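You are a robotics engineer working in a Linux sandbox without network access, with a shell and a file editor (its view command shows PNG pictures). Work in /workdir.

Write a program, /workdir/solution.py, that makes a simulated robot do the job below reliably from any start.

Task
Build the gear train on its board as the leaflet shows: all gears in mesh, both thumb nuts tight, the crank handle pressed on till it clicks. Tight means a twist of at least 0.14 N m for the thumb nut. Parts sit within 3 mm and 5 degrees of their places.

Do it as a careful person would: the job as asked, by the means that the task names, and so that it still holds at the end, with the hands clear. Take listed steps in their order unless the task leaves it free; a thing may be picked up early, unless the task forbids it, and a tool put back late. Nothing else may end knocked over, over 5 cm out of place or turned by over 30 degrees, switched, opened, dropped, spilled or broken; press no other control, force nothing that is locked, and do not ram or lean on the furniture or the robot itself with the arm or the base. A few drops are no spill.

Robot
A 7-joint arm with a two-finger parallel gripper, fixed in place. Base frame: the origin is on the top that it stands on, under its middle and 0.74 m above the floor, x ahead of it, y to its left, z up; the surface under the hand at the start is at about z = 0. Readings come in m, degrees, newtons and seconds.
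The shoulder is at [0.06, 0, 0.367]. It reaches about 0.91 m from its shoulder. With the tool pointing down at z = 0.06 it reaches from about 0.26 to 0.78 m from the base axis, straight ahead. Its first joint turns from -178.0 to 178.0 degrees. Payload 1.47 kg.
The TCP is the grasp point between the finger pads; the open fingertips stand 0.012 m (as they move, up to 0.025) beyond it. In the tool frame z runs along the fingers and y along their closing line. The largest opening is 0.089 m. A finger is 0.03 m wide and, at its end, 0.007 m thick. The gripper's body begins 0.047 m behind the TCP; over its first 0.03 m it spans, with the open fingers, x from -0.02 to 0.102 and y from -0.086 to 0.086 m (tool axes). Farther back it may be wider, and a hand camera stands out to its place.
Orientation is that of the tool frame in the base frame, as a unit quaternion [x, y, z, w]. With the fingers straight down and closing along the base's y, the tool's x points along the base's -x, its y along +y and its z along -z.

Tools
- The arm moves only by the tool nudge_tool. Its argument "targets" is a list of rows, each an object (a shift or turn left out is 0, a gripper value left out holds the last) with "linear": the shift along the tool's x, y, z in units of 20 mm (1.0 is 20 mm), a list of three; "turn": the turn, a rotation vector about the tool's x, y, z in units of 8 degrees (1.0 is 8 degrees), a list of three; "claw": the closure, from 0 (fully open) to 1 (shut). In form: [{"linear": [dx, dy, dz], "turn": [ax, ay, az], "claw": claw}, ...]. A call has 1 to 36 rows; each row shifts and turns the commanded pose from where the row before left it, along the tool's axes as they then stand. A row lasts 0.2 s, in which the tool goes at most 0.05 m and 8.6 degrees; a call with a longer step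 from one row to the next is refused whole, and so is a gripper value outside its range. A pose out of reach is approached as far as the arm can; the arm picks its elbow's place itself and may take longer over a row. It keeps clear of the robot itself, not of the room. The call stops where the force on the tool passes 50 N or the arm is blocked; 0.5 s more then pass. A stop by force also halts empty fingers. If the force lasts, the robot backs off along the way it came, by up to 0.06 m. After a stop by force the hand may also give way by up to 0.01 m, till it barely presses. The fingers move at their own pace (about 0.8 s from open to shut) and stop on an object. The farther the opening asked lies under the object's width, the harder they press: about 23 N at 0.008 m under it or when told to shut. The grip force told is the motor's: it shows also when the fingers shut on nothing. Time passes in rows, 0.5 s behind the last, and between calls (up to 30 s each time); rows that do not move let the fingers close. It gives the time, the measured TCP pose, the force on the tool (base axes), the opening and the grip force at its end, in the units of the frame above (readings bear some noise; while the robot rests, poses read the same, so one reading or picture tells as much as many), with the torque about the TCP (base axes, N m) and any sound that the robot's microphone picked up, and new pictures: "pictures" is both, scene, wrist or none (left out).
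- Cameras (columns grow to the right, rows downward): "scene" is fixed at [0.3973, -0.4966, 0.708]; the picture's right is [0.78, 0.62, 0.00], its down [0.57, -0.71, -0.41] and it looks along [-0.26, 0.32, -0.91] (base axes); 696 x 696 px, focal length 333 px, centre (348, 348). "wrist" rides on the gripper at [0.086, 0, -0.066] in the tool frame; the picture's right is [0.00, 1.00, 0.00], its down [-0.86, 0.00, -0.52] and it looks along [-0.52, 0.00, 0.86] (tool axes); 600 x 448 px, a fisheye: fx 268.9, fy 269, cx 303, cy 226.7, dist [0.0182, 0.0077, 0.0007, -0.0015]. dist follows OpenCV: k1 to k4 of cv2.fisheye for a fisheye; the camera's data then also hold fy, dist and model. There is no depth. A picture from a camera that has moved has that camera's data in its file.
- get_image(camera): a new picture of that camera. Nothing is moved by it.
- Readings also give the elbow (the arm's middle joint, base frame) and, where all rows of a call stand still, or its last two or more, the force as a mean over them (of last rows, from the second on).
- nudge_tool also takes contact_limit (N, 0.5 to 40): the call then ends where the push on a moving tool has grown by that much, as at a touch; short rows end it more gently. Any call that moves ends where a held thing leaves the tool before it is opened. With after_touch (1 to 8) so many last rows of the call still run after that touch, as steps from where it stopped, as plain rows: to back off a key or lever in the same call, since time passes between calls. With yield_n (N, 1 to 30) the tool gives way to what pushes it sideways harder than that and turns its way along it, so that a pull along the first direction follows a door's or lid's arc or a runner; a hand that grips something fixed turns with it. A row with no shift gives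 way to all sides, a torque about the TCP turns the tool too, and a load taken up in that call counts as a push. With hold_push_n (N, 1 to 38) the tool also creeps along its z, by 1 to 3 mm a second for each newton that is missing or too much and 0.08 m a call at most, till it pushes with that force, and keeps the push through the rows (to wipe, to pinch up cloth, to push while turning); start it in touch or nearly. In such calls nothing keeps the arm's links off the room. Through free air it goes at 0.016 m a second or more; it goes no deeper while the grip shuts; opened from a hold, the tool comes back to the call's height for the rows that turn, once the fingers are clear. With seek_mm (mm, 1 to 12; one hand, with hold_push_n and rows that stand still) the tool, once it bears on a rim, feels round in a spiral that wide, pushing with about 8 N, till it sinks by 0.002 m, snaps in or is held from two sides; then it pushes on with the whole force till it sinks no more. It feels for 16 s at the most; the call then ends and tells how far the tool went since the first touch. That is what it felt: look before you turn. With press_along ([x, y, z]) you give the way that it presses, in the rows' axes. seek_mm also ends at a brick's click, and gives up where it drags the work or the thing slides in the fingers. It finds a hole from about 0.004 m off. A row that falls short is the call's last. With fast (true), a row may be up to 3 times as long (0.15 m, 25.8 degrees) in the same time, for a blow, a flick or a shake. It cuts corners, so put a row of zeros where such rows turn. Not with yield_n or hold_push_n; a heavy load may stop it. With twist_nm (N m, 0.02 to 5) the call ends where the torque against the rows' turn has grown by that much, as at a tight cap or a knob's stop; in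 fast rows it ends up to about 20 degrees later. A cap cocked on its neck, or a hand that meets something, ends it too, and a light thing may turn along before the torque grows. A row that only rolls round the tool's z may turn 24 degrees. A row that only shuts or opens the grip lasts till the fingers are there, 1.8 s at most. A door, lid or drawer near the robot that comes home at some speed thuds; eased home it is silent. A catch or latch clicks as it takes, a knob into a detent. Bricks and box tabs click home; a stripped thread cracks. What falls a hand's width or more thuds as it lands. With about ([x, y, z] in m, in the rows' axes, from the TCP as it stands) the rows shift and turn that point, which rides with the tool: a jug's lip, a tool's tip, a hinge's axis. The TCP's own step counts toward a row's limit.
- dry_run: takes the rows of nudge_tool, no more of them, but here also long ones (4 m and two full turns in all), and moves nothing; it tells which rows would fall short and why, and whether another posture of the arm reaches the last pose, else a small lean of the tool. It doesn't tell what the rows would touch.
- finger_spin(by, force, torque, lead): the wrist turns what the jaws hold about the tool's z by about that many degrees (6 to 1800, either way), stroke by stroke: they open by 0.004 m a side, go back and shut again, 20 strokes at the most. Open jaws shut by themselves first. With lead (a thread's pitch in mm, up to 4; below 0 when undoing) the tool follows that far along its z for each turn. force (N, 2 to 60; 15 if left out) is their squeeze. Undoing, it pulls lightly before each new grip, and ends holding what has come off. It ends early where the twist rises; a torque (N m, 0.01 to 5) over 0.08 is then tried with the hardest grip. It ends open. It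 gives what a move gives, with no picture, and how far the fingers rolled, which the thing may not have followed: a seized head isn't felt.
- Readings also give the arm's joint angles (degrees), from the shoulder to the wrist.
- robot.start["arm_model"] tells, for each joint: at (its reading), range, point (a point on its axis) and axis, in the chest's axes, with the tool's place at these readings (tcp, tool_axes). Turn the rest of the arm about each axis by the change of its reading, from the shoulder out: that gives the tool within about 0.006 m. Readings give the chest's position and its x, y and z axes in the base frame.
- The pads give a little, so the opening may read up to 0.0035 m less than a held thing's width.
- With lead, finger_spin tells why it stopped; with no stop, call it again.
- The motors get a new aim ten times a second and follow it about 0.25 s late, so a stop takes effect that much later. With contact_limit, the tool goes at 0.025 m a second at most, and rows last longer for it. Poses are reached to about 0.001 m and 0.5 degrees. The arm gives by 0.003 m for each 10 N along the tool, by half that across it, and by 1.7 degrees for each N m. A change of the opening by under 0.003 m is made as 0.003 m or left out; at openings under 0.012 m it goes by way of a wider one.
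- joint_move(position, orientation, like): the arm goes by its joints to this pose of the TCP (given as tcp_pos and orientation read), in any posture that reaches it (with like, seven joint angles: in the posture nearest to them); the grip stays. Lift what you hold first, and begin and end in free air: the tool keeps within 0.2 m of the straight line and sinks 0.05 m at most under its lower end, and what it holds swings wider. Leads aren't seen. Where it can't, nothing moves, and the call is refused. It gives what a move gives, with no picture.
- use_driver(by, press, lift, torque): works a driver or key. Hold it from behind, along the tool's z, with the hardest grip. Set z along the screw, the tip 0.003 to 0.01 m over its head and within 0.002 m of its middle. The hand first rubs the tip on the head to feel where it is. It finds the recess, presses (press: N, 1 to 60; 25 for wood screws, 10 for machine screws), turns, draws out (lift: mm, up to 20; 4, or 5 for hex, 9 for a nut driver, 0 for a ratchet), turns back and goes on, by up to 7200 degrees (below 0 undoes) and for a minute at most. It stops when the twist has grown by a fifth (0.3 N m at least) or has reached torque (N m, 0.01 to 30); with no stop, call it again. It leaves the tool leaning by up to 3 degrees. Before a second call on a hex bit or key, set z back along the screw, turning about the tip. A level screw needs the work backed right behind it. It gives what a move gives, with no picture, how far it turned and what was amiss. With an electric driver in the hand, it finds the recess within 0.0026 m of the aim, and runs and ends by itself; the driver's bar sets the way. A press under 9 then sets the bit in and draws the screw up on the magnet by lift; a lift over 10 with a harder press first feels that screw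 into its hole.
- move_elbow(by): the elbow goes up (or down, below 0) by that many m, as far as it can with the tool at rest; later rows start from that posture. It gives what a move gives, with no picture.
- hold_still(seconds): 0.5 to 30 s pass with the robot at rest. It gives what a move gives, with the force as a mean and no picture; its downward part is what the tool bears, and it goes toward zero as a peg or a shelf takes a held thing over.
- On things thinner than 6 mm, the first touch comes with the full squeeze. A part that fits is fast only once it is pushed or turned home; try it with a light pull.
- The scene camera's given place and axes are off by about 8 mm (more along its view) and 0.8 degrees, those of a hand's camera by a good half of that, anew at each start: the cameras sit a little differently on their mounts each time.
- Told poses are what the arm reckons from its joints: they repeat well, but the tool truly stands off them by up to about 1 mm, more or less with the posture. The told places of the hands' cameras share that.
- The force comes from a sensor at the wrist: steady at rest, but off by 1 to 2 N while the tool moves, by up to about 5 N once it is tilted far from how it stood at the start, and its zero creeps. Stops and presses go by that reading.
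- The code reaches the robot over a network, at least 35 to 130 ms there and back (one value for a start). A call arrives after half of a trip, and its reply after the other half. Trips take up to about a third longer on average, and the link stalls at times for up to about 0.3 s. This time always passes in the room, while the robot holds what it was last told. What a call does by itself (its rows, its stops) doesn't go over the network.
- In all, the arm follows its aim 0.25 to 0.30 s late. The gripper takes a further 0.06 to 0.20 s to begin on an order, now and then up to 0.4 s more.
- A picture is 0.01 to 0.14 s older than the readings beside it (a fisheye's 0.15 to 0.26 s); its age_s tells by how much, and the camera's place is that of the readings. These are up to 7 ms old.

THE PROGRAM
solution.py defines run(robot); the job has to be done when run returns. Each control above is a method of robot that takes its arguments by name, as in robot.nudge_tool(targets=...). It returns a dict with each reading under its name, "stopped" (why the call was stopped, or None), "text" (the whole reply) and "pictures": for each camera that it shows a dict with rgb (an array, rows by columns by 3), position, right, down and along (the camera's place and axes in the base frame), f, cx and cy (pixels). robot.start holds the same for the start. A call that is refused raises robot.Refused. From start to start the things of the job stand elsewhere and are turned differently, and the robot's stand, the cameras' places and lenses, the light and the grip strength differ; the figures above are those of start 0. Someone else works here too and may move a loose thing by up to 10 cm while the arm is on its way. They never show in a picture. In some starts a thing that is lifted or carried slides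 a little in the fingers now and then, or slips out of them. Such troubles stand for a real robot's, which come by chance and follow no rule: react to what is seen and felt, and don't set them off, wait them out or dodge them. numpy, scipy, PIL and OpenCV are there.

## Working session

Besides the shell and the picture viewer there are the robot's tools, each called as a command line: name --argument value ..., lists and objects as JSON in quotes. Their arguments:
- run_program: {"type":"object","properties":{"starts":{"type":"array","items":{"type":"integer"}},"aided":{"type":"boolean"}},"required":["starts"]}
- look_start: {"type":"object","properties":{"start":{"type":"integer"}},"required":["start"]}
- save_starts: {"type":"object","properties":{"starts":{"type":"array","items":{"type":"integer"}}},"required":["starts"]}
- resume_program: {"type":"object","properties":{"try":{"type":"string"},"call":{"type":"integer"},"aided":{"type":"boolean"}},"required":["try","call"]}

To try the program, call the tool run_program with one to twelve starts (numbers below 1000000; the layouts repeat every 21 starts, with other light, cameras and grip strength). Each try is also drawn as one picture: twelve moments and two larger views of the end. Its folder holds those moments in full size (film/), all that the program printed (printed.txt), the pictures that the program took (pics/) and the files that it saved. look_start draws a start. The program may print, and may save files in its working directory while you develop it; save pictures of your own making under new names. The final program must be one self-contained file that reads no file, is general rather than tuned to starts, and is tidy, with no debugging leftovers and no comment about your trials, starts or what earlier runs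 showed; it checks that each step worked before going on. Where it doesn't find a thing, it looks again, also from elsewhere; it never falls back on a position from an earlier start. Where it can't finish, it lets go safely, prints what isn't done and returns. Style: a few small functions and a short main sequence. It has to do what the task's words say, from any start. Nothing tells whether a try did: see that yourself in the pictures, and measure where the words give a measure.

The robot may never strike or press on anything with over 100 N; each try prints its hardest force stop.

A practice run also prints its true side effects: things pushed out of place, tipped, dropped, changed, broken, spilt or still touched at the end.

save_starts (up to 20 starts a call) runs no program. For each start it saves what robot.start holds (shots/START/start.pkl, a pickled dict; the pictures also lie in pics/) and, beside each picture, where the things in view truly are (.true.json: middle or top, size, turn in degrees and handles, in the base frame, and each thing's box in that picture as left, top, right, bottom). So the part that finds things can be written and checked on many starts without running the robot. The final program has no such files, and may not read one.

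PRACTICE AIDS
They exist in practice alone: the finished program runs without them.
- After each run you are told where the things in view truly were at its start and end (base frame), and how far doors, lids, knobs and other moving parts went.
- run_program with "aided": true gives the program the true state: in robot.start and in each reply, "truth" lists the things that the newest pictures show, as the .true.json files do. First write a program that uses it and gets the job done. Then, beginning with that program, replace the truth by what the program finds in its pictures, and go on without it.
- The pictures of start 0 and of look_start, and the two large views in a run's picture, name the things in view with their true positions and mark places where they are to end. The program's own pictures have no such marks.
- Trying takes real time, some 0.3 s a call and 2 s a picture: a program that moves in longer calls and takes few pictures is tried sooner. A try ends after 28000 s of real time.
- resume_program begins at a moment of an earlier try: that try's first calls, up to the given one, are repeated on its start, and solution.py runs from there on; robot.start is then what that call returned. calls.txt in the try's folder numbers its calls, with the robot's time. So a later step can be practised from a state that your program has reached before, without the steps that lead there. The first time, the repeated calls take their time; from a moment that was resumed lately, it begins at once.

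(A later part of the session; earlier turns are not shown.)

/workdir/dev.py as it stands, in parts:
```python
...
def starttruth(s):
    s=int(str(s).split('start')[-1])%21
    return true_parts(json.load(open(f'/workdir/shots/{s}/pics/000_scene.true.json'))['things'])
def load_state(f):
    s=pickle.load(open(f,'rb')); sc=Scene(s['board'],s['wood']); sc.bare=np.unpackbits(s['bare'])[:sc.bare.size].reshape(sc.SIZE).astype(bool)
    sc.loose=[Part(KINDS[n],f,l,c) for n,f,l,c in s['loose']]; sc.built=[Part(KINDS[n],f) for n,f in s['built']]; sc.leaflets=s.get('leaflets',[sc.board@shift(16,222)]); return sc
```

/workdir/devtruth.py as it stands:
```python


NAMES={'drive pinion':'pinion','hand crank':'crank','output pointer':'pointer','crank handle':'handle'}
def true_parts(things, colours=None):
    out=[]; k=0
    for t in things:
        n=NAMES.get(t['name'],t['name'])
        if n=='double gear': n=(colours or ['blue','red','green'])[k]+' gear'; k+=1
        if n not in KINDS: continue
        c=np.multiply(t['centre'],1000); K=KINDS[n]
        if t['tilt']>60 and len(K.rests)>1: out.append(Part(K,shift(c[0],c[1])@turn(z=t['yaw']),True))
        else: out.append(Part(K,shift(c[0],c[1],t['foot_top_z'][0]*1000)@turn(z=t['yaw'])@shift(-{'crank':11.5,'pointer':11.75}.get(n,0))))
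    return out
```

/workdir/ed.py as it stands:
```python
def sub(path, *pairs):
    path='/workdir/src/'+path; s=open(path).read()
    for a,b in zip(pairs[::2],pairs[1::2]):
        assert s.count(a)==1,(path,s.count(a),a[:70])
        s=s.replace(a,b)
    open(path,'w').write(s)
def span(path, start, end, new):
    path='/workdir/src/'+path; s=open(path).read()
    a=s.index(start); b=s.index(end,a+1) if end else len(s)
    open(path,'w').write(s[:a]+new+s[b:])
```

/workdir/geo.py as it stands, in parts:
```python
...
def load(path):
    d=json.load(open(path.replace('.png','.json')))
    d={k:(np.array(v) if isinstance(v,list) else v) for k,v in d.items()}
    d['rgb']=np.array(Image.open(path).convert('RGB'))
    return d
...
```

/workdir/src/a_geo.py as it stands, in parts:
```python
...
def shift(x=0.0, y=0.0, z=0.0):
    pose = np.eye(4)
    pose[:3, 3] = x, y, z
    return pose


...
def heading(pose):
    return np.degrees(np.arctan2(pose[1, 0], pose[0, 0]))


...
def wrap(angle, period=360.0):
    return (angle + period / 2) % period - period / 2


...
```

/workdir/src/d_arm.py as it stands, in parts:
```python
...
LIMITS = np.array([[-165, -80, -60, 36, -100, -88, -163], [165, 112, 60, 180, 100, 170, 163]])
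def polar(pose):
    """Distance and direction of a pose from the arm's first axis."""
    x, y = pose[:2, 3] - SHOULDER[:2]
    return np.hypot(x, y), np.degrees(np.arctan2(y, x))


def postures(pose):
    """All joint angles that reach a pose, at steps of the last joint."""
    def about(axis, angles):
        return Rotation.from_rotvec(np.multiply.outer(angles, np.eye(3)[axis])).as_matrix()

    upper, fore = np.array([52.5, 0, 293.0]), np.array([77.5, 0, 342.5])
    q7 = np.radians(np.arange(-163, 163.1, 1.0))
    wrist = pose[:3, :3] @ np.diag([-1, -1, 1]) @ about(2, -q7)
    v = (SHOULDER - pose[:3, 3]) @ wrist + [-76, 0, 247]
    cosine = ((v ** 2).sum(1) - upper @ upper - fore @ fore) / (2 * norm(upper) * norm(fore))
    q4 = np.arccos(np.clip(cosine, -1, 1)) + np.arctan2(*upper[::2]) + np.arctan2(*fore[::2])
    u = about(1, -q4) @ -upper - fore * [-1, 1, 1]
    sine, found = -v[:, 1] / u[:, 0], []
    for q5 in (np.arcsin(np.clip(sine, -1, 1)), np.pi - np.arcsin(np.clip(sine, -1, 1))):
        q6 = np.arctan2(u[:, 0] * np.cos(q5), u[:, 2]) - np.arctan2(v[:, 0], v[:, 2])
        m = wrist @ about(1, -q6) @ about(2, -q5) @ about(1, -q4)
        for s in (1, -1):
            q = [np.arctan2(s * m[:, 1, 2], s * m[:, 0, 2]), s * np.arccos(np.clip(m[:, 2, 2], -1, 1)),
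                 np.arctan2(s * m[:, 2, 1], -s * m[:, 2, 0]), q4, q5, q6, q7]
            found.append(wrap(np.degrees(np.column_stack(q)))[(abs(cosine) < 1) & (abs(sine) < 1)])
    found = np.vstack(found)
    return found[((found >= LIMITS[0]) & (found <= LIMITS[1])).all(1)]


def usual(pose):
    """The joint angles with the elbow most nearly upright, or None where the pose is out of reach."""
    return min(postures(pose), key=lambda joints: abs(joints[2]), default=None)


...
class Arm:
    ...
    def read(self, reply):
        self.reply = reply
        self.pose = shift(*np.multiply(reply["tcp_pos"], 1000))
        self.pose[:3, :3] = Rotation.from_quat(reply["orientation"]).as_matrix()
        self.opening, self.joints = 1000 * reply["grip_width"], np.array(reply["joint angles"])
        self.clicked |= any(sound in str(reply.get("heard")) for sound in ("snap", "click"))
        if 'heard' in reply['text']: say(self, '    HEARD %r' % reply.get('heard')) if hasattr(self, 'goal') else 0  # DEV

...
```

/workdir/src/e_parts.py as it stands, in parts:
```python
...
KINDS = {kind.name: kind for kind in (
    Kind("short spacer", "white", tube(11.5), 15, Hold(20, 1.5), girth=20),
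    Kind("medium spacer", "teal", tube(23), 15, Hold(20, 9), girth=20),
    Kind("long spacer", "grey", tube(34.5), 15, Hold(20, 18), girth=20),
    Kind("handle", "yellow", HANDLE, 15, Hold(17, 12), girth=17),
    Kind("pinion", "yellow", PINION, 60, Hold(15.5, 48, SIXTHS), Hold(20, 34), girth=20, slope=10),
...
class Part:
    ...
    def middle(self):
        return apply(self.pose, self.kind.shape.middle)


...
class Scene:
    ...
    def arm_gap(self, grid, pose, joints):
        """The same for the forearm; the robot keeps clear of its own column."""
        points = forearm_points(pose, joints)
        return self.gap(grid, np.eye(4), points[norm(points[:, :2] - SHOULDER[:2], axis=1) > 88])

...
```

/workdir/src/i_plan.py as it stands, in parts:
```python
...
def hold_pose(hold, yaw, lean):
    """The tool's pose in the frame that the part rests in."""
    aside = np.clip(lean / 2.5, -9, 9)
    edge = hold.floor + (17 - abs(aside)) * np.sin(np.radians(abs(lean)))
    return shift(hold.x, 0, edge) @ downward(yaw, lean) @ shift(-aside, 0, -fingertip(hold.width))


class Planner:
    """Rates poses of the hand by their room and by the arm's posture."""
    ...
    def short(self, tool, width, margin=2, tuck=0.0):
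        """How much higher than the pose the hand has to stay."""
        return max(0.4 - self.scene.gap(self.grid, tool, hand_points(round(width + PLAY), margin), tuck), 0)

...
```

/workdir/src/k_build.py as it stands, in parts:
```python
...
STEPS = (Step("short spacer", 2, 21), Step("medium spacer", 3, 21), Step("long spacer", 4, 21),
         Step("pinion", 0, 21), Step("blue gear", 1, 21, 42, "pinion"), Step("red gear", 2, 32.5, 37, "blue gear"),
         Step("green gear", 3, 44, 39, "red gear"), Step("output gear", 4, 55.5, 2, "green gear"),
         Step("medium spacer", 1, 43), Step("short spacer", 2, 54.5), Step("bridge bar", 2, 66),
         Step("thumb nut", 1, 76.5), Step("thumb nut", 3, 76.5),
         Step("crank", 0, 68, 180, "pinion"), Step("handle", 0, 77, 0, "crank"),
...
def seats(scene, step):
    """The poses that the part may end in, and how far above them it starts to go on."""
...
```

```bash
cd /workdir && cat src/j_hand.py src/k_build.py devlog.py
```

```text
# ---------------------------------------------------------------- handling parts

class Held:
    """A part between the fingers; inside is its pose in the tool's frame."""

    def __init__(self, kind, inside, width):
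        self.kind, self.inside, self.width = kind, inside, width

    def check(self, arm):
        if abs(arm.opening + 1 - self.width) > 3.5:
            raise Trouble(f"the {self.kind.name} is not in the fingers")

    def carry(self, arm, scene, goal, height, down_to=None):
        """Takes the part to that height over a goal."""
        tool = goal @ inv(self.inside)
        then = [] if down_to is None else between(shift(z=height) @ tool, shift(z=down_to) @ tool)
        travel(arm, scene, shift(z=height) @ tool, None, apply(self.inside, self.kind.shape.rims[::3, :3]), then)
        self.check(arm)

    def measure(self, view):
        """Finds how the part sits in the fingers now; it may have swung between the pads."""
        pads = view.tool @ shift(np.clip(self.inside[0, 3], -6, 6), 0, fingertip(self.width) - 6)
        tail, results = inv(pads) @ view.tool @ self.inside, []
        for swing in (0, -8, 8, -16, 16, -25, 25):
            spread = [1.5, 0.4, 1, 0.5, 4, 2] if swing else [0.7, 0.4, 0.4, 0.5, 0.5, 2]
            share, base = refine(view, self.kind.shape, pads @ turn(y=swing), tail, spread, (10, 7, 5, 3, 2, 1.5)[2 * (swing == 0):])
            results.append((share - 0.1 * (swing != 0), base, refine.swell))
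        share, base, swell = best(results)
        change = inv(self.inside) @ inv(view.tool) @ base @ tail  # DEV
        print('    in hand', np.array([r[0] for r in results]), (inv(view.tool) @ base @ tail - self.inside)[:3, 3], rotvec(inv(pads) @ base), 'swell %.2f' % swell, dev_truth(view, self.kind, base @ tail))  # DEV
        keep(view, 'held', (self.kind.name, view.tool @ self.inside, base @ tail))  # DEV
        if share > 0.25:
            self.inside = inv(view.tool) @ base @ tail


def pick(arm, scene, part, grasp):
    above = shift(z=max(part.middle[2] * 2 - grasp.entry[2, 3] + 32, 15)) @ grasp.entry
    way = between(above, grasp.entry, 2.5) + between(grasp.entry, grasp.tool, 2.5)
    travel(arm, scene, above, grasp.width + PLAY, then=way[::-6][::-1])
    arm.settle(above)
    slack = arm.goal @ inv(above)
    if not arm.follow([slack @ pose for pose in way], contact_limit=8) and norm((arm.pose - grasp.tool)[:3, 3]) > 2.5:
        say(arm, '    pick stopped')  # DEV
        scene.barred.append(grasp.entry)
        arm.follow([grasp.entry] * (arm.pose[2, 3] < grasp.entry[2, 3]) + [above])
        raise Trouble(f"something is in the way of the {part.kind.name}")
    arm.grip(0)
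    say(arm, '    gripped')  # DEV
    inside = inv(arm.pose) @ part.pose
    inside[1, 3] = grasp.inside[1, 3]
    arm.held = Held(part.kind, inside, grasp.width)
    arm.follow(between(arm.goal, grasp.entry, 6) + between(grasp.entry, shift(z=12) @ grasp.entry, 6))
    arm.held.check(arm)
    scene.loose = [other for other in scene.loose if norm(other.middle - part.middle) > 15]


def lower(arm, height, step=1.0):
    """Brings the held part's foot down to a height; gives what is left after a touch."""
    if (arm.pose @ arm.held.inside)[2, 3] > height:
        arm.rise(height - (arm.pose @ arm.held.inside)[2, 3], step, contact_limit=5 + step)
    left = (arm.pose @ arm.held.inside)[2, 3] - height
    say(arm, '    lowered to %.1f, left %.1f' % (height, left))  # DEV
    arm.held.check(arm)
    return left


def release(arm):
    arm.grip(arm.held.width + PLAY)
    arm.held = None
    arm.rise(25, 8)


def set_down(arm, scene, frames, lying=False):
    """Puts the held part on the table at the handiest of the frames."""
    held, planner = arm.held, Planner(scene)
    rest = held.kind.rests[lying].pose
    cost, goal = planner.goal([frame @ rest for frame in frames], held.inside, held.width, 40, 20)
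    if cost == np.inf:
        raise Trouble(f"the {held.kind.name} cannot be set down there")
    held.carry(arm, scene, goal, 25, 0)
    lower(arm, goal[2, 3] + planner.short(goal @ inv(held.inside), held.width) - 0.3, 1.5)
    release(arm)
    scene.loose.append(Part(held.kind, goal @ inv(rest), lying, 0.9))


def let_go(arm, scene):
    """Frees the hand after a mishap; what it still holds is stood on the table."""
    if arm.held and arm.opening > 3:
        arm.held.width = arm.opening + 1
        for goals in itertools.islice(free_spots(scene, arm.held.kind, arm.pose[:3, 3]), 5):
            with contextlib.suppress(Trouble):
                return set_down(arm, scene, goals)
        lower(arm, 0)
        release(arm)
    arm.held = None


def restand(arm, scene, part, inverted=False):
    """Stands a part upright on a free spot; if it is badly placed for that, it is laid there the right way first."""
    planner, holds = Planner(scene), part.rest.holds
    spots = list(itertools.islice(free_spots(scene, part.kind, part.middle), 3))
    drop = 3 if part.kind.shape.top > 20 else 18
    for frames in spots * (not inverted):
        grasp = planner.grasp(part, holds[:2] if part.lying else holds, frames, 40, drop)
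        if grasp:
            pick(arm, scene, part, grasp)
            return set_down(arm, scene, frames)
    for frames in spots * (part.lying or inverted):
        rest = part.kind.rests[True]
        handy = [frame for frame in frames[::2] if inverted
                 or planner.grasp(Part(part.kind, frame, True), holds[:2], frames, 40, drop, (-60, 30))]
        grasp = handy and planner.grasp(part, holds, [frame @ rest.pose for frame in handy], 40, 8)
        if grasp:
            pick(arm, scene, part, grasp)
            return set_down(arm, scene, handy, True)
    raise Trouble(f"the {part.kind.name} cannot be grasped where it is")


# ---------------------------------------------------------------- building

# A part goes onto a shaft with its foot at a height, turned to about yaw, so that it suits its mate.
Step = collections.namedtuple("Step", "name shaft foot yaw mate", defaults=(0.0, None))
STEPS = (Step("short spacer", 2, 21), Step("medium spacer", 3, 21), Step("long spacer", 4, 21),
         Step("pinion", 0, 21), Step("blue gear", 1, 21, 42, "pinion"), Step("red gear", 2, 32.5, 37, "blue gear"),
         Step("green gear", 3, 44, 39, "red gear"), Step("output gear", 4, 55.5, 2, "green gear"),
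         Step("medium spacer", 1, 43), Step("short spacer", 2, 54.5), Step("bridge bar", 2, 66),
         Step("thumb nut", 1, 76.5), Step("thumb nut", 3, 76.5),
         Step("crank", 0, 68, 180, "pinion"), Step("handle", 0, 77, 0, "crank"),
         Step("pointer", 4, 67.5, 0, "output gear"))


def built(scene, name):
    return next(part for part in scene.built if part.kind.name == name)


def seats(scene, step):
    """The poses that the part may end in, and how far above them it starts to go on."""
    yaw, seat, top = step.yaw, scene.shaft(step.shaft, step.foot), SHAFT_TOPS[step.shaft]
    if step.mate:
        mate = built(scene, step.mate)
        turned = heading(inv(scene.board) @ mate.pose)
        if step.name == "handle":
            seat, top = seat @ turn(z=turned) @ shift(29.3), 89
        elif step.name.endswith("gear"):
            yaw += wrap(6 - 0.4 * turned - yaw, 12)
        else:
            yaw, top = yaw + wrap(turned - yaw, 60), 79.5
    top = max(SHAFT_TOPS) if step.name == "bridge bar" else top
    return [seat @ turn(z=yaw + more) for more in range(0, 360, KINDS[step.name].rests[0].period)], top - step.foot


def inspect(arm, scene, part):
    """Looks at a part on the board, from more sides unless it is seen in its place; gives the part as it was seen."""
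    seen = None
    for side in (90, -90, 0):
        view = view_of(arm, scene, part.middle, 170, heading(scene.board) + side, 5)
        if view:
            view.pose = inv(board_in(view, scene)) @ view.pose
            trials = [Part(part.kind, shift(z=lift) @ part.frame) for lift in (0, 5, 10, 16)]
            results = [(measure(view, trial, 0.1, 1.5, 60 if part.kind.shape is NUT else 10), trial) for trial in trials]
            share, found = best([(0, part)] + [result for result in results if result[1].frame[2, 3] > part.frame[2, 3] - 2.5])
            print('  inspected', part.kind.name, 'share %.2f' % share, (inv(part.frame) @ found.frame)[:3, 3], 'yaw %.1f' % heading(inv(scene.board) @ found.frame), dev_truth(view, part.kind, found.pose))  # DEV
            keep(view, 'seat', found)  # DEV
            seen = found if share > 0.45 else seen
            if seen and seen.frame[2, 3] < part.frame[2, 3] + 2.2:
                break
    return seen


def align(arm, scene, step, goals, depth):
    """Brings the held part just over its shaft by the picture; gives its seat and how low the hand can take it."""
    held, planner, moved = arm.held, Planner(scene), np.inf
    for _ in range(4):
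        cost, goal = planner.goal(goals, held.inside, held.width, depth + 12, max(depth - 8, 0))
        tool = goal @ inv(held.inside)
        if cost == np.inf or arm.opening > held.width + 1.3 or (step.name == "thumb nut" and tilt(tool) < 176):
            break
        short = planner.short(tool, held.width)
        if moved < 3:
            arm.settle(shift(z=depth + 2) @ offset @ tool)
            return goal, short
        held.carry(arm, scene, goal, depth + 12, short)
        view, before = arm.look(), held.inside
        held.check(arm)
        held.measure(view)
        offset, moved = board_in(view, scene), max(norm(rotvec(inv(before) @ held.inside)) / 2, norm((before - held.inside)[:3, 3]))
    raise Trouble(f"the {step.name} has slid in the fingers")


def feel(arm, push):
    """Feels round for the hole and pushes the held part down as far as it goes."""
    down = (inv(arm.pose)[:3, :3] @ [0, 0, -1]).tolist()
    arm.follow([arm.goal] * 3, hold_push_n=push, seek_mm=3, press_along=down)
    say(arm, '    felt')  # DEV
    arm.goal = arm.pose


def enter(arm, scene, step):
    """Starts the held part onto its shaft; gives its seat and how low the hand can take it."""
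    goals, depth = seats(scene, step)
    way = 2.5 if step.name == "thumb nut" else min(depth - 3, 8)
    for attempt in range(3):
        goal, short = align(arm, scene, step, goals, depth)
        height = goal[2, 3] + depth - way
        left = lower(arm, height)
        if left > 1.5 and attempt:
            feel(arm, 4)
            left = (arm.pose @ arm.held.inside)[2, 3] - height
        if left < 1.5:
            return goal, goal[2, 3] + short
        arm.rise(8, 3)
    raise Trouble(f"the {step.name} does not go onto its shaft")


def twist(arm, angle):
    """Turns the held part about its shaft."""
    axis = shift(*(arm.pose @ arm.held.inside)[:3, 3])
    arm.move(axis @ turn(z=angle) @ inv(axis) @ arm.goal)


def slide_down(arm, step, height):
    """Takes the held part down its shaft, turning it to and fro where it catches; tells whether it got there."""
    lower(arm, height + (12 if step.name.endswith(("gear", "bar")) else 4), 2.5)
    for angle in (3, -6, 9, -12, 6):
        if lower(arm, height) < 1.5:
            return True
        if step.name in ("handle", "bridge bar"):
            break
        twist(arm, angle)
    return False


def tighten(arm):
    """Spins the held nut down its thread until it is tight."""
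    for _ in range(6):
        arm.read(arm.robot.finger_spin(by=1800, lead=1.25, torque=0.2))
        say(arm, '    spun')  # DEV
        arm.goal = arm.pose
        if "rose to the torque" in arm.reply["text"]:
            return True
    raise Trouble("the thumb nut does not get tight")


def press(arm, scene, spot, forces):
    """Presses on a spot with the leading edge of the shut fingertips, harder each time till something snaps."""
    planner, tools = Planner(scene), []
    corners = np.insert(oblong(0, 0, 29, 13), 2, fingertip(0), axis=1)
    for lean, yaw in itertools.product(LEANS[:13], range(0, 360, 15)):
        tool = downward(heading(spot) + yaw, lean)
        tips = apply(tool, corners)
        edge = tips[tips @ spot[:3, 2] < (tips @ spot[:3, 2]).min() + 0.3].mean(0)
        tool = shift(*spot[:3, 3] - edge + [0, 0, 5]) @ tool
        tools.append((-planner.cost(tool, 0, 20) - abs(lean) - 8 * (yaw % 90 > 0), tool))
    tool = best(tools)[1]
    travel(arm, scene, shift(z=8) @ tool, 0, then=between(tool, shift(z=-10) @ tool))
    for force in forces:
        arm.settle(tool)
        arm.move(shift(z=-22) @ arm.goal, 0.7, contact_limit=force)
        say(arm, '    pressed %d lean %.0f yaw %.0f' % (force, 180 - tilt(tool), wrap(heading(tool) - heading(spot))))  # DEV
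        arm.move(tool, 2)
        if arm.clicked:
            break


def snap_on(arm, scene):
    """Presses the handle till it clicks.  That tips the crank on its hexagon, so the crank is pressed level again."""
    crank = built(scene, "crank").frame
    for x in (31, 33.5, 28.5):
        if not arm.clicked:
            press(arm, scene, crank @ shift(x, 0, 37) @ turn(y=9), (24, 36))
    press(arm, scene, crank @ shift(-8, 0, 11), (8,))
    return arm.clicked


def straight_grasp(scene, step, part):
    """A grasp with which the part can go straight to its place, or None."""
    goals, depth = seats(scene, step)
    leans = [0] if step.name == "thumb nut" else [lean for lean in LEANS if abs(lean) <= 35]
    return Planner(scene).grasp(part, part.rest.holds[:1], goals, depth + 12, max(depth - 9, 0), leans)


def fetch(arm, scene, step):
    """Picks up the step's part so that it can be put on; one that lies badly is stood up elsewhere first."""
    for _ in range(5):
        part = locate(arm, scene, KINDS[step.name])
        inverted = step.name == "handle" and orient(arm, scene, part)
        grasp = not (part.lying or inverted) and straight_grasp(scene, step, part)
        if grasp:
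            return pick(arm, scene, part, grasp)
        restand(arm, scene, part, inverted)
    raise Trouble(f"the {step.name} cannot be held the right way")


def install(arm, scene, step):
    """Does one step of the leaflet and checks it; a part that sits too high is taken up and put on again."""
    if step.mate and not step.name.endswith("gear"):
        mate = built(scene, step.mate)
        mate.frame = mate.frame @ turn(z=heading(inv(mate.frame) @ (inspect(arm, scene, mate) or mate).frame))
    fetch(arm, scene, step)
    arm.clicked = False
    for _ in range(3):
        seat, height = enter(arm, scene, step)
        felt = tighten(arm) if step.name == "thumb nut" else slide_down(arm, step, height)
        if step.name == "crank" and felt:
            angle = np.clip(wrap(step.yaw - heading(inv(scene.board) @ seat)), -8, 8)
            twist(arm, angle)
            seat = seat @ turn(z=angle)
        release(arm)
        part = Part(KINDS[step.name], seat)
        scene.built.append(part)
        if step.name == "handle" and snap_on(arm, scene):
            return
        found = inspect(arm, scene, part) or (felt and part)
        if found and found.frame[2, 3] < seat[2, 3] + 2.2 and step.name != "handle":
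            part.frame = seat @ turn(z=heading(inv(seat) @ found.frame))
            return
        scene.built.remove(part)
        grasp = found and straight_grasp(scene, step, found)
        if not grasp:
            break
        pick(arm, scene, found, grasp)
    raise Trouble(f"the {step.name} is not in its place")


def run(robot):
    dev_start(robot)  # DEV
    arm = Arm(robot)
    board, views = find_board(arm)
    scene = Scene(board, wood_tint(board, views))
    for view in views:
        observe(scene, view)
    survey(arm, scene)
    find_leaflet(scene)
    for step in STEPS:
        for attempt in range(6):
            scene.barred = scene.barred if attempt % 4 else []
            print('STEP', step.name, step.shaft, attempt, 't', arm.reply['time_s']); dev_state(arm, scene)  # DEV
            try:
                install(arm, scene, step)
                break
            except Trouble as trouble:
                print('TROUBLE', trouble); say(arm, '   ')  # DEV
                let_go(arm, scene)
        else:
            print("Not done:", step.name)
            break
    travel(arm, scene, scene.home())
    dev_end(arm, scene)  # DEV


# ---------------------------------------------------------------- DEV ONLY
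import json as _json, time as _time
from PIL import Image as _Image
np.set_printoptions(precision=2, suppress=True, linewidth=200)
def say(arm, tag=''):
    r = arm.reply
    extra = [l for l in r['text'].split('\n') if l.split(':')[0] not in ('time_s','tcp_pos','orientation','wrist_force','wrist_torque','grip_width','finger_force','joint angles','elbow','chest position','chest axes') and not l.startswith('joints allow') and 'picture' not in l]
    e = inv(arm.goal) @ arm.pose
    print(tag, 't', r['time_s'], 'p', arm.pose[:3, 3], 'e', e[:3, 3], rotvec(e).round(1), 'F', r['wrist_force'], 'T', r['wrist_torque'], 'w', round(arm.opening, 1), r['finger_force'], 'q', np.round(arm.joints).astype(int).tolist(), '|', ' / '.join(extra))
_N=[0]
def keep(view, tag, what=None):
    c = {k: (v.tolist() if hasattr(v, 'tolist') else v) for k, v in view.lens.items() if k != 'rgb'}
    _N[0]+=1; name='x_%03d_%s'%(_N[0],tag)
    _Image.fromarray(view.lens['rgb']).save(name+'.png')
    if view.tool is not None:
        c['tcp'] = (view.tool[:3, 3] / 1000).tolist(); c['quat'] = Rotation.from_matrix(view.tool[:3, :3]).as_quat().tolist(); c['grip'] = view.opening / 1000
    if isinstance(what, Part): what=(what.kind.name, what.pose)
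    if what: c['what']=[what[0]]+[p.tolist() for p in what[1:]]
    c['pose'] = view.pose.tolist()
    _json.dump(c, open(name+'.json', 'w'))
    if what: print('      ->',name)
def dev_start(robot):
    import sys
    global _out,_robot
    class _R: last_truth=None
    _robot=_R(); _read=Arm.read
    def read(self,reply):
        if reply.get('truth'): _robot.last_truth=reply['truth']
        _read(self,reply)
    Arm.read=read
    _out=sys.stdout; sys.stdout=open('log.txt','w',buffering=1)
def dev_state(arm, scene):
    import pickle
    _N[0]+=0
    pickle.dump(dict(t=arm.reply['time_s'],mount=arm.mount,board=scene.board,leaflets=scene.leaflets,wood=scene.wood,bare=np.packbits(scene.bare),loose=[(p.kind.name,p.frame,p.lying,p.score) for p in scene.loose],built=[(p.kind.name,p.frame) for p in scene.built]),open('state_%04d.pkl'%arm.reply['time_s'],'wb'))
def dev_end(arm, scene):
    import sys
    sys.stdout.flush(); sys.stdout=_out
    L=open('log.txt').read().split('\n')
    print('built',len(scene.built),'|',' | '.join(l[:70] for l in L if l.startswith(('TROUBLE','Not done')))[:600])
def dev_truth(view, kind, pose):
    T=_robot.last_truth
    if not T: return ''
    T=T['things'] if isinstance(T,dict) else T
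    c=apply(pose,kind.shape.middle)
    t=min(T,key=lambda t:norm(np.multiply(t['centre'],1000)-c))
    return 'TRUE-fit %s tilt %s/%.0f'%((view.tool[:3,:3].T@(np.multiply(t['centre'],1000)-c)).round(1),t['tilt'],tilt(pose))
```

```bash
cd /workdir && cat dev.py tplan.py mkexp.py e6.py f.sh ov.py top.py; ls runs | tail -20
```

```text
"""development helpers: loads the src files into this namespace"""
import glob, json, pickle, time, sys, os
for _f in sorted(glob.glob('/workdir/src/*.py')):
    exec(compile(open(_f).read(), _f, 'exec'))
from PIL import Image, ImageDraw
np.set_printoptions(precision=2, suppress=True, linewidth=170)
def loadpic(path):
    d=json.load(open(path.replace('.png','.json')))
    d['rgb']=np.array(Image.open(path).convert('RGB'))
    return d
def loadview(path,mount=np.zeros(6)):
    d=loadpic(path)
    if 'tcp' in d:
        tool=shift(*np.multiply(d['tcp'],1000)); tool[:3,:3]=Rotation.from_quat(d['quat']).as_matrix(); g=d.get('grip',0.0888)*1000
    else: tool,g=None,0
    v=View(d,mount,tool,g); v.truth=d.get('truth'); return v
def overlay(view,items,centre=None,half=80,scale=4,label=''):
    """items: (shape,pose)"""
    if centre is None: centre=view.project(apply(items[0][1],items[0][0].middle))
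    x0,y0=int(centre[0]-half),int(centre[1]-half)
    im=Image.fromarray(np.asarray(view.lens['rgb'])).crop((x0,y0,x0+2*half,y0+2*half)).resize((2*half*scale,2*half*scale),Image.BICUBIC)
    d=ImageDraw.Draw(im)
    for s,p in items:
        pts,_=s.edges(apply(inv(p),view.pose[:3,3])); w=apply(p,pts); w=w[view.shows(w)]
        for u,v in (view.project(w)-[x0,y0]+0.5)*scale: d.rectangle([u-.5,v-.5,u+.5,v+.5],fill='magenta')
    d.text((3,3),label,fill='white')
    return im
def tile(ims,out,cols=4):
    w=max(i.width for i in ims);h=max(i.height for i in ims); im=Image.new('RGB',(w*cols,h*((len(ims)+cols-1)//cols)))
    for i,p in enumerate(ims): im.paste(p,(i%cols*w,i//cols*h))
    im.save(out)
exec(open('/workdir/devtruth.py').read())
RUNS=['009_start2','009_start14','012_start12','013_start18','013_start1','013_start6','013_start7','013_start15','013_start20']
def runviews(r,pat='x_[cs]*.png'):
    out=[]
    for p in sorted(glob.glob(f'/workdir/runs/{r}/{pat}')):
        v=loadview(p); d=json.load(open(p.replace('.png','.json')))
        if 'pose' in d: v.pose=np.array(d['pose'])
        v.name=os.path.basename(p)[2:-4]; out.append(v)
    return out
def starttruth(s):
    s=int(str(s).split('start')[-1])%21
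    return true_parts(json.load(open(f'/workdir/shots/{s}/pics/000_scene.true.json'))['things'])
def load_state(f):
    s=pickle.load(open(f,'rb')); sc=Scene(s['board'],s['wood']); sc.bare=np.unpackbits(s['bare'])[:sc.bare.size].reshape(sc.SIZE).astype(bool)
    sc.loose=[Part(KINDS[n],f,l,c) for n,f,l,c in s['loose']]; sc.built=[Part(KINDS[n],f) for n,f in s['built']]; sc.leaflets=s.get('leaflets',[sc.board@shift(16,222)]); return sc
exec(open('/workdir/dev.py').read())
import io, contextlib
B=pickle.load(open('/workdir/boards.pkl','rb'))
LEAF={}
if os.path.exists('/workdir/leaflets.pkl'): LEAF=pickle.load(open('/workdir/leaflets.pkl','rb'))
def scene_of(s):
    if s in LEAF: board,leaf=LEAF[s]
    else:
        b=B[s]; board=shift(b[0]*1000,b[1]*1000)@turn(z=b[2]); leaf=board@shift(0,222)
    sc=Scene(board); sc.leaflets=[leaf]; sc.loose=starttruth(s)
    x,y=np.meshgrid(np.arange(sc.SIZE[1])*2.+sc.LOW[0],np.arange(sc.SIZE[0])*2.+sc.LOW[1])
    q=apply(inv(board),np.dstack([x,y,0*x])); sc.bare=(abs(q[...,0])<560)&(q[...,1]>-300)&(q[...,1]<330)&(x>-40)
    return sc
if __name__=='__main__':
  print(B[0])
  for s in map(int,sys.argv[1:]) if sys.argv[1:] else range(21):
    sc=scene_of(s); out=[]
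    def pick(arm,scene,part,grasp): out.append('lean%d roll%d w%g'%(180-tilt(grasp.tool),wrap(heading(grasp.tool)-polar(grasp.tool)[1]),grasp.width))
    def set_down(arm,scene,frames,lying=False): out.append('relay' if lying else 'stand')
    res=[]
    for step in STEPS:
        part=[p for p in sc.loose if p.kind.name==step.name][0]; out.clear()
        f=io.StringIO()
        with contextlib.redirect_stdout(f):
            g=not part.lying and straight_grasp(sc,step,part)
            if not g:
                try: restand(None,sc,part)
                except Trouble: out.append('FAIL')
        c=int(f.getvalue().strip().split('\n')[-1].split()[2])
        if not g or c>45: res.append('%s@r%d c%d %s'%(step.name,polar(part.frame)[0],c,' '.join(out) if not g else 'straight lean%d roll%d'%(180-tilt(g.tool),wrap(heading(g.tool)-polar(g.tool)[1]))))
        sc.loose.remove(part); sc.built.append(Part(part.kind,seats(sc,step)[0][0]))
    print(s,'*'*(s in LEAF),' | '.join(res),flush=True)
# mkexp.py state.pkl body.py : solution.py = src + devlog + embedded state + body (defines exp(arm,scene))
import sys,pickle,base64,zlib,glob
s=open(sys.argv[1],'rb').read()
src=''.join(open(f).read() for f in sorted(glob.glob('/workdir/src/*.py')))+open('/workdir/devlog.py').read()
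src+='''
import pickle,base64,zlib
_S=pickle.loads(zlib.decompress(base64.b64decode(%r)))
def T(arm,*names):
    arm.look()
    th=_robot.last_truth; th=th['things'] if isinstance(th,dict) else th
    print('   TRUTH',[(t['name'],t['centre'],t['yaw'],t['tilt'],t['foot_top_z']) for t in th if any(n in t['name'] for n in names)])
def run(robot):
    dev_start(robot)
    import sys; sys.stdout=_out
    s=_S; arm=Arm(robot); arm.mount=s['mount']
    sc=Scene(s['board'],s['wood']); sc.bare=np.unpackbits(s['bare'])[:sc.bare.size].reshape(sc.SIZE).astype(bool)
    sc.loose=[Part(KINDS[n],f,l,c) for n,f,l,c in s['loose']]; sc.built=[Part(KINDS[n],f) for n,f in s['built']]; sc.leaflets=s['leaflets']
    sys.stdout=open('log.txt','w',buffering=1)
    try: exp(arm,sc)
    finally: sys.stdout=_out
'''%base64.b64encode(zlib.compress(s))
open('/workdir/solution.py','w').write(src+open(sys.argv[2]).read())
def exp(arm,scene):
    for step in STEPS[len(scene.built):]:
        for attempt in range(3):
            print('STEP', step.name, step.shaft, attempt, 't', arm.reply['time_s']); dev_state(arm, scene)
            try:
                install(arm, scene, step); T(arm,'crank','pointer'); break
            except Trouble as trouble:
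                print('TROUBLE', trouble); say(arm, '   ')
                let_go(arm, scene)
    travel(arm, scene, scene.home()); T(arm,'crank','pointer','nut')
#!/bin/bash
# f.sh run from to : compact log without the routine lines
W=${W:-210} ./lg.sh "$@" | grep -v 'grasp cost 200\|^ elbow\| board ' | sed -E 's/stopped in row ([0-9]+): the force on the tool.*/TOUCH\1/; s/ (score|share) / /g; s/ TRUE-fit/ T/'
# ov.py run n1 n2 ... : overlays of kept pictures
exec(open('/workdir/dev.py').read())
def kept(run,n):
    p=glob.glob(f'/workdir/runs/{run}/x_{int(n):03d}_*.png')[0]
    v=loadview(p); d=json.load(open(p[:-3]+'json')); v.pose=np.array(d['pose']); v.name=os.path.basename(p)[2:-4]
    w=d.get('what'); v.what=w and [KINDS[w[0]]]+[np.array(x) for x in w[1:]]
    return v
if __name__=='__main__':
    ims=[]
    for n in sys.argv[2:]:
        v=kept(sys.argv[1],n)
        if not v.what: ims.append(Image.fromarray(v.lens['rgb']).resize((400,300))); continue
        sh=v.what[0].shape; c=v.project(apply(v.what[1],sh.middle))
        half=int(max(40,1.25*np.abs(v.project(apply(v.what[1],sh.rims[:,:3]))-c).max())); sc=max(1,round(180/half))
        ims.append(overlay(v,[],c,half,sc,v.name).resize((360,360)))
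        for p in v.what[1:]: ims.append(overlay(v,[(sh,p)],c,half,sc,v.name).resize((360,360)))
    tile(ims,'/workdir/v/a.png',int(os.environ.get('C',3)))
__name__='x'
exec(open('/workdir/tplan.py').read())
def topview(sc,c,half=200,label=''):
    g=sc.heights(); im=np.uint8(np.clip(255-np.sqrt(g)*14,0,255)); im=np.dstack([im]*3)
    im[(g>0)&(g<60)]=im[(g>0)&(g<60)]*[1,.8,.6]
    i,j=int((c[1]-sc.LOW[1])/2),int((c[0]-sc.LOW[0])/2); h=half//2
    im=Image.fromarray(im[i-h:i+h,j-h:j+h][::-1]).resize((2*half,2*half),Image.NEAREST); ImageDraw.Draw(im).text((3,3),label,fill='red'); return im
ims=[]
for a in sys.argv[1:]:
    s,n=a.split(':'); sc=scene_of(int(s)); p=[p for p in sc.loose if p.kind.name.startswith(n)][-1]
    names=[st.name for st in STEPS]; k=len(names)-1-names[::-1].index(p.kind.name)
    sc.loose=[q for q in sc.loose if q is p or q.kind.name in names[k+1:]]
    for st in STEPS[:k]: sc.built.append(Part(KINDS[st.name],seats(sc,st)[0][0]))
    ims.append(topview(sc,p.middle,label=a+str(p.middle.round())))
tile(ims,'v/a.png',3)
012_start12
012_start18
013_start1
013_start15
013_start18
013_start20
013_start6
013_start7
014_start2
015_start2
015_start8
016_start0
016_start2
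017_start2
018_start2
019_start2
020_start0
020_start14
020_start3
020_start6
```

```bash
cd /workdir && cat lg.sh; ls runs/020_start3/*.pkl | tail -8; grep -n 'STEP\|TROUBLE' runs/020_start3/log.txt | tail -22; cat > t1.py <<'E'
exec(open('dev.py').read())
fs=sorted(glob.glob('runs/020_start3/state_*.pkl'))
for f in fs:
    sc=load_state(f)
    if len(sc.built)==12: break
print(f,[p.kind.name for p in sc.built], [(p.kind.name,p.middle.round()) for p in sc.loose])
step=STEPS[12]
goals,depth=seats(sc,step)
P=Planner(sc)
hold=KINDS['thumb nut'].rests[0].holds[0]
for g in goals:
    tool=g@hold_pose(hold,0,0)
    j=usual(tool)
    print(round(wrap(heading(tool)-polar(tool)[1])),polar(tool),P.short(tool,hold.width),j, None if j is None else sc.arm_gap(P.grid,tool,j), usual(shift(z=depth+12)@tool))
E
python t1.py
```

```text
#!/bin/bash
# lg.sh run [from-pattern] [to-pattern]: compact log
sed -E 's/ e \[[^]]*\] \[[^]]*\]//; s/ T \[[^]]*\]//; s/\| mean force: \[[^]]*\]( \/)?//; s/ +/ /g; s/\[ /[/g; s/ \]/]/g' runs/$1/log.txt | awk '/^ -> /{printf " %s",$2; next}{printf "\n%s",$0}' | sed -n "/${2:-.}/,/${3:-\$^}/p" | cut -c1-${W:-190}
runs/020_start3/state_0630.pkl
runs/020_start3/state_0682.pkl
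runs/020_start3/state_0884.pkl
runs/020_start3/state_1003.pkl
runs/020_start3/state_1118.pkl
runs/020_start3/state_1232.pkl
runs/020_start3/state_1349.pkl
runs/020_start3/state_1466.pkl
59:STEP long spacer 4 1 t 231.1
78:STEP pinion 0 0 t 283.3
92:STEP blue gear 1 0 t 319.2
108:STEP red gear 2 0 t 364.5
124:STEP green gear 3 0 t 409.7
139:STEP output gear 4 0 t 452.7
159:STEP medium spacer 1 0 t 522.3
181:STEP short spacer 2 0 t 590.1
199:STEP bridge bar 2 0 t 630.5
223:STEP thumb nut 1 0 t 682.8
239:STEP thumb nut 3 0 t 884.9
271:TROUBLE the thumb nut cannot be held the right way
273:STEP thumb nut 3 1 t 1003.2
304:TROUBLE the thumb nut cannot be held the right way
306:STEP thumb nut 3 2 t 1118.1
337:TROUBLE the thumb nut cannot be held the right way
339:STEP thumb nut 3 3 t 1232.0
372:TROUBLE the thumb nut cannot be held the right way
374:STEP thumb nut 3 4 t 1349.8
405:TROUBLE the thumb nut cannot be held the right way
407:STEP thumb nut 3 5 t 1466.1
438:TROUBLE the thumb nut cannot be held the right way
runs/020_start3/state_0884.pkl ['short spacer', 'medium spacer', 'long spacer', 'pinion', 'blue gear', 'red gear', 'green gear', 'output gear', 'medium spacer', 'short spacer', 'bridge bar', 'thumb nut'] [('crank', array([ 313., -503.,   10.])), ('handle', array([ 421., -653.,    8.])), ('thumb nut', array([ 209., -598.,    7.])), ('pointer', array([  52., -461.,    5.]))]
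-30 (np.float64(294.6619749308069), np.float64(-59.29042697082402)) 0 None None [-61.04  -6.55   1.89 164.6    0.58  21.95  30.  ]
30 (np.float64(294.6619749308069), np.float64(-59.29042697082402)) 0 None None [-61.04  -6.55   1.89 164.6    0.58  21.95 -30.  ]
90 (np.float64(294.6619749308069), np.float64(-59.29042697082402)) 0 None None [-61.04  -6.55   1.89 164.6    0.58  21.95 -90.  ]
150 (np.float64(294.6619749308069), np.float64(-59.29042697082402)) 0 None None [ -61.04   -6.55    1.89  164.6     0.58   21.95 -150.  ]
-150 (np.float64(294.6619749308069), np.float64(-59.29042697082402)) 0 None None [-61.04  -6.55   1.89 164.6    0.58  21.95 150.  ]
-90 (np.float64(294.6619749308069), np.float64(-59.29042697082402)) 0 None None [-61.04  -6.55   1.89 164.6    0.58  21.95  90.  ]
```

```bash
cd /workdir && cat >> t1.py <<'E'
tool=goals[0]@hold_pose(hold,0,0); print(tool)
for dz in range(-20,30,4):
    p=postures(shift(z=dz)@tool); print(dz,len(p),usual(shift(z=dz)@tool))
LIMITS[0]=-360; LIMITS[1]=360
p=postures(tool); print(len(p)); print(p[np.argsort(abs(p[:,2]))][:10])
E
python t1.py | tail -32
```

```text
90 (np.float64(294.6619749308069), np.float64(-59.29042697082402)) 0 None None [-61.04  -6.55   1.89 164.6    0.58  21.95 -90.  ]
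150 (np.float64(294.6619749308069), np.float64(-59.29042697082402)) 0 None None [ -61.04   -6.55    1.89  164.6     0.58   21.95 -150.  ]
-150 (np.float64(294.6619749308069), np.float64(-59.29042697082402)) 0 None None [-61.04  -6.55   1.89 164.6    0.58  21.95 150.  ]
-90 (np.float64(294.6619749308069), np.float64(-59.29042697082402)) 0 None None [-61.04  -6.55   1.89 164.6    0.58  21.95  90.  ]
[[   0.01   -1.     -0.    210.48]
 [  -1.     -0.01   -0.   -253.34]
 [   0.      0.     -1.    103.87]
 [   0.      0.      0.      1.  ]]
-20 72 [-58.06   5.5   -1.08 164.05   0.57  10.45  30.  ]
-16 58 [-57.65   4.37  -1.49 164.17   0.57  11.46  30.  ]
-12 42 [-56.96   3.25  -2.18 164.28   0.57  12.47  30.  ]
-8 25 [-55.56   2.14  -3.58 164.37   0.57  13.49  30.  ]
-4 10 [-51.22   1.05  -7.91 164.45   0.57  14.52  30.  ]
0 0 None
4 10 [-67.29  -1.16   8.15 164.56   0.58  16.59  30.  ]
8 16 [-63.63  -2.23   4.49 164.6    0.58  17.63  30.  ]
12 22 [-62.35  -3.3    3.21 164.62   0.58  18.67  30.  ]
16 26 [-61.71  -4.35   2.57 164.63   0.58  19.72  30.  ]
20 31 [-61.32  -5.39   2.18 164.62   0.58  20.77  30.  ]
24 34 [-61.06  -6.42   1.92 164.6    0.58  21.82  30.  ]
28 38 [-60.88  -7.44   1.73 164.56   0.58  22.87  30.  ]
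940
[[ -58.93   20.11   -0.47  133.72 -179.64  -26.17 -150.  ]
 [ -59.83   20.11    0.69  133.72  179.46  -26.17 -149.  ]
 [ 121.32 -164.87    0.72  133.72   -0.36 -148.85 -150.  ]
 [ 119.81 -164.87   -1.07  133.72    0.54 -148.84 -149.  ]
 [ 119.27  171.5    -1.58  164.51  179.43  156.01   30.  ]
 [ -58.02   20.12   -1.63  133.72 -178.73  -26.17 -151.  ]
 [ -60.73   20.12    1.85  133.72  178.55  -26.17 -148.  ]
 [ 122.85  171.49    2.35  164.51 -179.15  156.01   31.  ]
 [ 122.82 -164.86    2.52  133.72   -1.27 -148.84 -151.  ]
 [ -57.12   20.13   -2.79  133.73 -177.83  -26.18 -152.  ]]
```

```bash
cd /workdir && python - <<'E'
from ed import *
sub('src/d_arm.py','''    found = np.vstack(found)
    return''','''    found = np.vstack(found)
    found[:, [0, 2]] += (found[:, 2] * (abs(found[:, 1]) < 2))[:, None] * [1, -1]  # both turn about the same axis
    return''')
E
python t1.py | sed -n 2,4p; W=330 ./f.sh 020_start6 'STEP medium spacer 1 0' 'STEP medium spacer 1 2'; python top.py 6:medium 14:crank 15:short; cat runs/020_start6/calls.txt | grep -i -m5 'dry' | cut -c1-400
```

```text
-30 (np.float64(294.6619749308069), np.float64(-59.29042697082402)) 0 None None [-61.04  -6.55   1.89 164.6    0.58  21.95  30.  ]
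30 (np.float64(294.6619749308069), np.float64(-59.29042697082402)) 0 None None [-61.04  -6.55   1.89 164.6    0.58  21.95 -30.  ]
90 (np.float64(294.6619749308069), np.float64(-59.29042697082402)) 0 None None [-61.04  -6.55   1.89 164.6    0.58  21.95 -90.  ]
STEP medium spacer 1 0 t 460.7
 located medium spacer 0 0.80 0.84 [164.54 -102.46 11.38] 0.0 x_049_near
 grasp cost 60 (20, -121, 20)
TROUBLE the way is barred
 t 468.4 p [204.1 -91.1 90.7] F [-0.7, -0.3, -0.3] w 88.7 0.1 q [-12, -11, -18, 178, -32, 27, 165] 
STEP medium spacer 1 1 t 468.4
 located medium spacer 0 0.78 0.84 [164.7 -102.31 11.38] 0.0 x_050_near
TROUBLE the medium spacer cannot be grasped where it is
 t 472.3 p [202.7 -91.1 91.1] F [-0.4, -0.4, 0.0] w 88.7 0.0 q [-13, -11, -17, 178, -32, 27, 165] 
STEP medium spacer 1 2 t 472.3
1 0.6 s dry_run
4 4.6 s dry_run
7 9.1 s dry_run
10 13.6 s dry_run
13 17.0 s dry_runTraceback (most recent call last):
  File "<stdin>", line 2, in <module>
  File "/workdir/ed.py", line 2, in sub
    path='/workdir/src/'+path; s=open(path).read()
                                 ~~~~^^^^^^
FileNotFoundError: [Errno 2] No such file or directory: '/workdir/src/src/d_arm.py'
```

View /workdir/v/a.png

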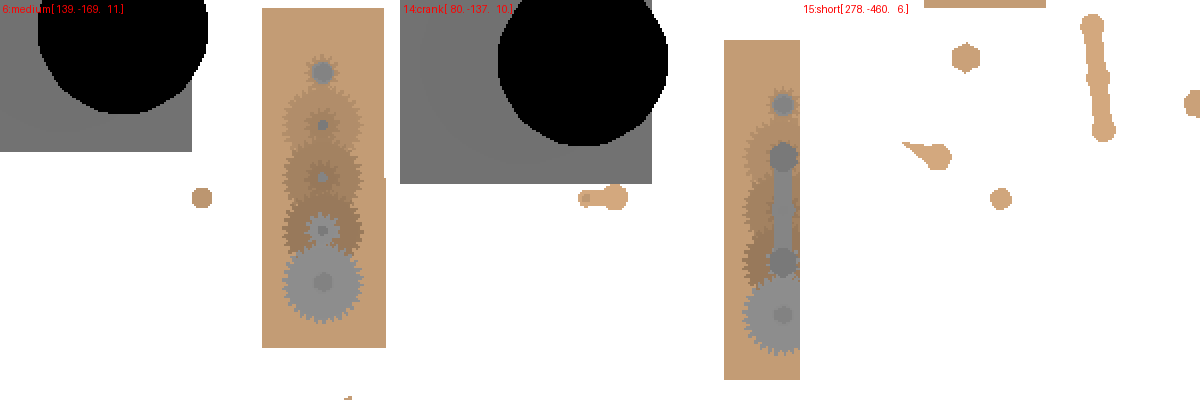

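```bash
cd /workdir && python - <<'E'
from ed import *
sub('d_arm.py','''    found = np.vstack(found)
    return''','''    found = np.vstack(found)
    found[:, [0, 2]] += (found[:, 2] * (abs(found[:, 1]) < 2))[:, None] * [1, -1]  # both turn about the same axis
    return''')
E
python t1.py | sed -n 2,3p; awk '$2>458 && $2<474' runs/020_start6/calls.txt | cut -c1-300; cat > t2.py <<'E'
exec(open('dev.py').read())
sc=load_state('runs/020_start6/state_0460.pkl')
print([(p.kind.name,p.middle.round()) for p in sc.loose], sc.board[:2,3])
print([(p.kind.name,p.middle.round()) for p in starttruth(6)])
E
python t2.py; ls runs/020_start6 | head -5; cat runs/020_start6/printed.txt | head -30 | cut -c1-600
```

```text
-30 (np.float64(294.6619749308069), np.float64(-59.29042697082402)) 0 [-57.64   1.69   0.   164.45   6.29  15.65  26.  ] 218.36508452558877 [-61.04  -6.55   1.89 164.6    0.58  21.95  30.  ]
30 (np.float64(294.6619749308069), np.float64(-59.29042697082402)) 0 [-57.64   1.69   0.   164.45   6.29  15.65 -34.  ] 218.36508452558877 [-61.04  -6.55   1.89 164.6    0.58  21.95 -30.  ]
290 458.7 s nudge_tool
291 459.6 s move_elbow
292 460.7 s nudge_tool
293 461.3 s dry_run
294 467.3 s nudge_tool
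295 468.4 s nudge_tool
296 469.0 s dry_run
297 471.3 s nudge_tool
298 472.3 s nudge_tool
299 473.4 s dry_run
[('crank', array([417., -97.,  10.])), ('short spacer', array([ 390., -357.,    6.])), ('thumb nut', array([ 395., -531.,    7.])), ('handle', array([ 284., -382.,    8.])), ('pointer', array([ 435., -183.,    5.])), ('thumb nut', array([ 211., -442.,    7.])), ('medium spacer', array([ 166., -103.,   11.])), ('bridge bar', array([ 398., -287.,    5.])), ('short spacer', array([ 352., -308.,    6.]))] [ 259.46 -148.84]
[('pinion', array([373., 119.,  29.])), ('blue gear', array([464., 278.,  11.])), ('red gear', array([170., 120.,  11.])), ('green gear', array([205., 289.,  11.])), ('output gear', array([406.,  12.,  12.])), ('short spacer', array([ 383., -462.,    6.])), ('short spacer', array([ 390., -358.,    6.])), ('medium spacer', array([ 166., -103.,   11.])), ('medium spacer', array([ 139., -169.,   11.])), ('long spacer', array([ 364., -212.,   17.])), ('bridge bar', array([ 400., -289.,    5.])), ('crank', array([418., -98.,  11.])), ('pointer', array([ 436., -183.,    5.])), ('thumb nut', array([ 395., -532.,    7.])), ('thumb nut', array([ 211., -444.,    7.])), ('handle', array([ 285., -383.,    8.]))]
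calls.txt
film
film.png
log.txt
pics
built 8 | TROUBLE the way is barred | TROUBLE the medium spacer cannot be grasped where it is | TROUBLE the medium spacer cannot be grasped where it is | TROUBLE the medium spacer cannot be grasped where it is | TROUBLE the way is barred | TROUBLE the medium spacer cannot be grasped where it is | Not done: medium spacer
```

```bash
cd /workdir && grep -rh -i "near the robot\|robot's body\|own body" runs/*/log.txt runs/*/printed.txt 2>/dev/null | cut -c1-420 | head; grep -rh 'cannot ' runs/*/log.txt | grep -v TROUBLE | cut -c1-330 | head; python - <<'E'
import pickle
s=pickle.load(open('/workdir/shots/0/start.pkl','rb'))
print(s.keys()); print(s['arm_model'])
E
```

```text
    t 533.8 p [ 152.6 -120.1  151.7] e [-0.  0.  0.] [-0. -0.  0.] F [0.5, -0.2, 0.2] T [0.04, 0.07, 0.0] w 30.8 0.1 q [-36, -31, -7, 176, -16, 54, 165] | stops so far: 1 / stopped in row 32: the arm was blocked (arm near the robot's body); the commanded pose is now the measured one
    t 550.7 p [ 153.7 -123.   141. ] e [ 0. -0.  0.] [-0. -0. -0.] F [-0.1, 0.2, 0.6] T [-0.02, -0.03, 0.02] w 31.2 0.1 q [-39, -26, -3, 175, -14, 50, 165] | stops so far: 2 / stopped in row 33: the arm was blocked (arm near the robot's body); the commanded pose is now the measured one
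    t 567.6 p [ 152.7 -123.5  148.2] e [0. 0. 0.] [ 0. -0. -0.] F [0.4, -0.1, 0.6] T [0.02, 0.05, 0.02] w 31.2 0.1 q [-39, -29, -4, 175, -14, 52, 164] | stops so far: 3 / stopped in row 33: the arm was blocked (arm near the robot's body); the commanded pose is now the measured one
    t 584.4 p [ 153.2 -123.4  142.1] e [ 0.  0. -0.] [-0. -0.  0.] F [0.3, 0.3, 0.1] T [-0.03, 0.05, 0.02] w 30.8 0.0 q [-39, -26, -4, 176, -14, 50, 165] | stops so far: 4 / stopped in row 33: the arm was blocked (arm near the robot's body); the commanded pose is now the measured one
would fall short: row 9, 10, 11 (row 9: the arm would meet the robot's body; short by 0.008 m and 0.0 degrees; another posture of the arm reaches the last pose)
   r200 t 35.0 p [269.2  75.7 218.7] e [ 22.47   0.42 -18.7 ] F [0.0, 0.0, -0.1] T [0.0, 0.0, 0.0] w 88.9 0.0 q [-54, -107, 63, 165, 68, 113, -59] | out of reach, approached as far as the arm can: row 3 (row 3: the arm would meet the robot's body; short by 0.01 m and 0.0 degrees)
   r180 t 35.9 p [269.4  76.  218.9] e [ 42.77   0.2  -78.9 ] F [0.2, -0.1, -0.3] T [0.01, 0.02, 0.0] w 88.9 0.1 q [-54, -107, 63, 165, 68, 113, -59] | out of reach, approached as far as the arm can: row 1 (row 1: the arm would meet the robot's body; short by 0.016 m and 0.0 degrees)
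   r160 t 36.7 p [269.4  75.9 218.9] e [ 62.73   0.3  -78.9 ] F [0.3, 0.2, -0.2] T [-0.04, 0.04, 0.0] w 88.9 0.1 q [-54, -107, 63, 165, 68, 113, -59] | out of reach, approached as far as the arm can: row 1 (row 1: the arm would meet the robot's body; short by 0.02 m and 0.0 degrees)
   DRY would fall short: row 1 (row 1: the arm would meet the robot's body; short by 0.011 m and 0.0 degrees; another posture of the arm reaches the last pose)
   r150 t 37.6 p [269.4  76.  218.9] e [ 72.77   0.2  -83.9 ] F [0.1, 0.2, 0.2] T [-0.04, 0.01, 0.0] w 88.9 0.1 q [-54, -107, 63, 165, 68, 113, -59] | out of reach, approached as far as the arm can: row 1 (row 1: the arm would meet the robot's body; short by 0.011 m and 0.0 degrees)
dict_keys(['stopped', 'text', 'time_s', 'tcp_pos', 'orientation', 'wrist_force', 'wrist_torque', 'grip_width', 'finger_force', 'joint angles', 'elbow', 'chest position', 'chest axes', 'pictures', 'arm_model'])
{'at': [-87.16, -15.64, 4.69, 132.38, 1.43, 63.23, 96.67], 'range': [[-175.0, 175.0], [-116.0, 118.0], [-175.0, 175.0], [-3.0, 181.0], [-175.0, 175.0], [-95.0, 178.0], [-175.0, 175.0]], 'point': [[0.06, 0.0, 0.0], [0.06, 0.0, 0.0], [0.0561, 0.0789, 0.2822], [0.0629, 0.0288, 0.2963], [0.1046, -0.3093, 0.2111], [0.1046, -0.3093, 0.2111], [0.1135, -0.3848, 0.1141]], 'axis': [[0.0, 0.0, 1.0], [0.9988, 0.0495, 0.0], [-0.0133, 0.2692, 0.963], [0.9915, 0.128, -0.022], [0.1044, -0.8865, -0.4507], [0.9931, 0.1169, 0.0002], [0.0001, 0.0003, -1.0]], 'slides': [False, False, False, False, False, False, False], 'tcp': [0.1135, -0.3847, -0.0357], 'tool_axes': [[-1.0, -0.0008, -0.0001], [-0.0008, 1.0, 0.0003], [0.0001, 0.0003, -1.0]]}
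```

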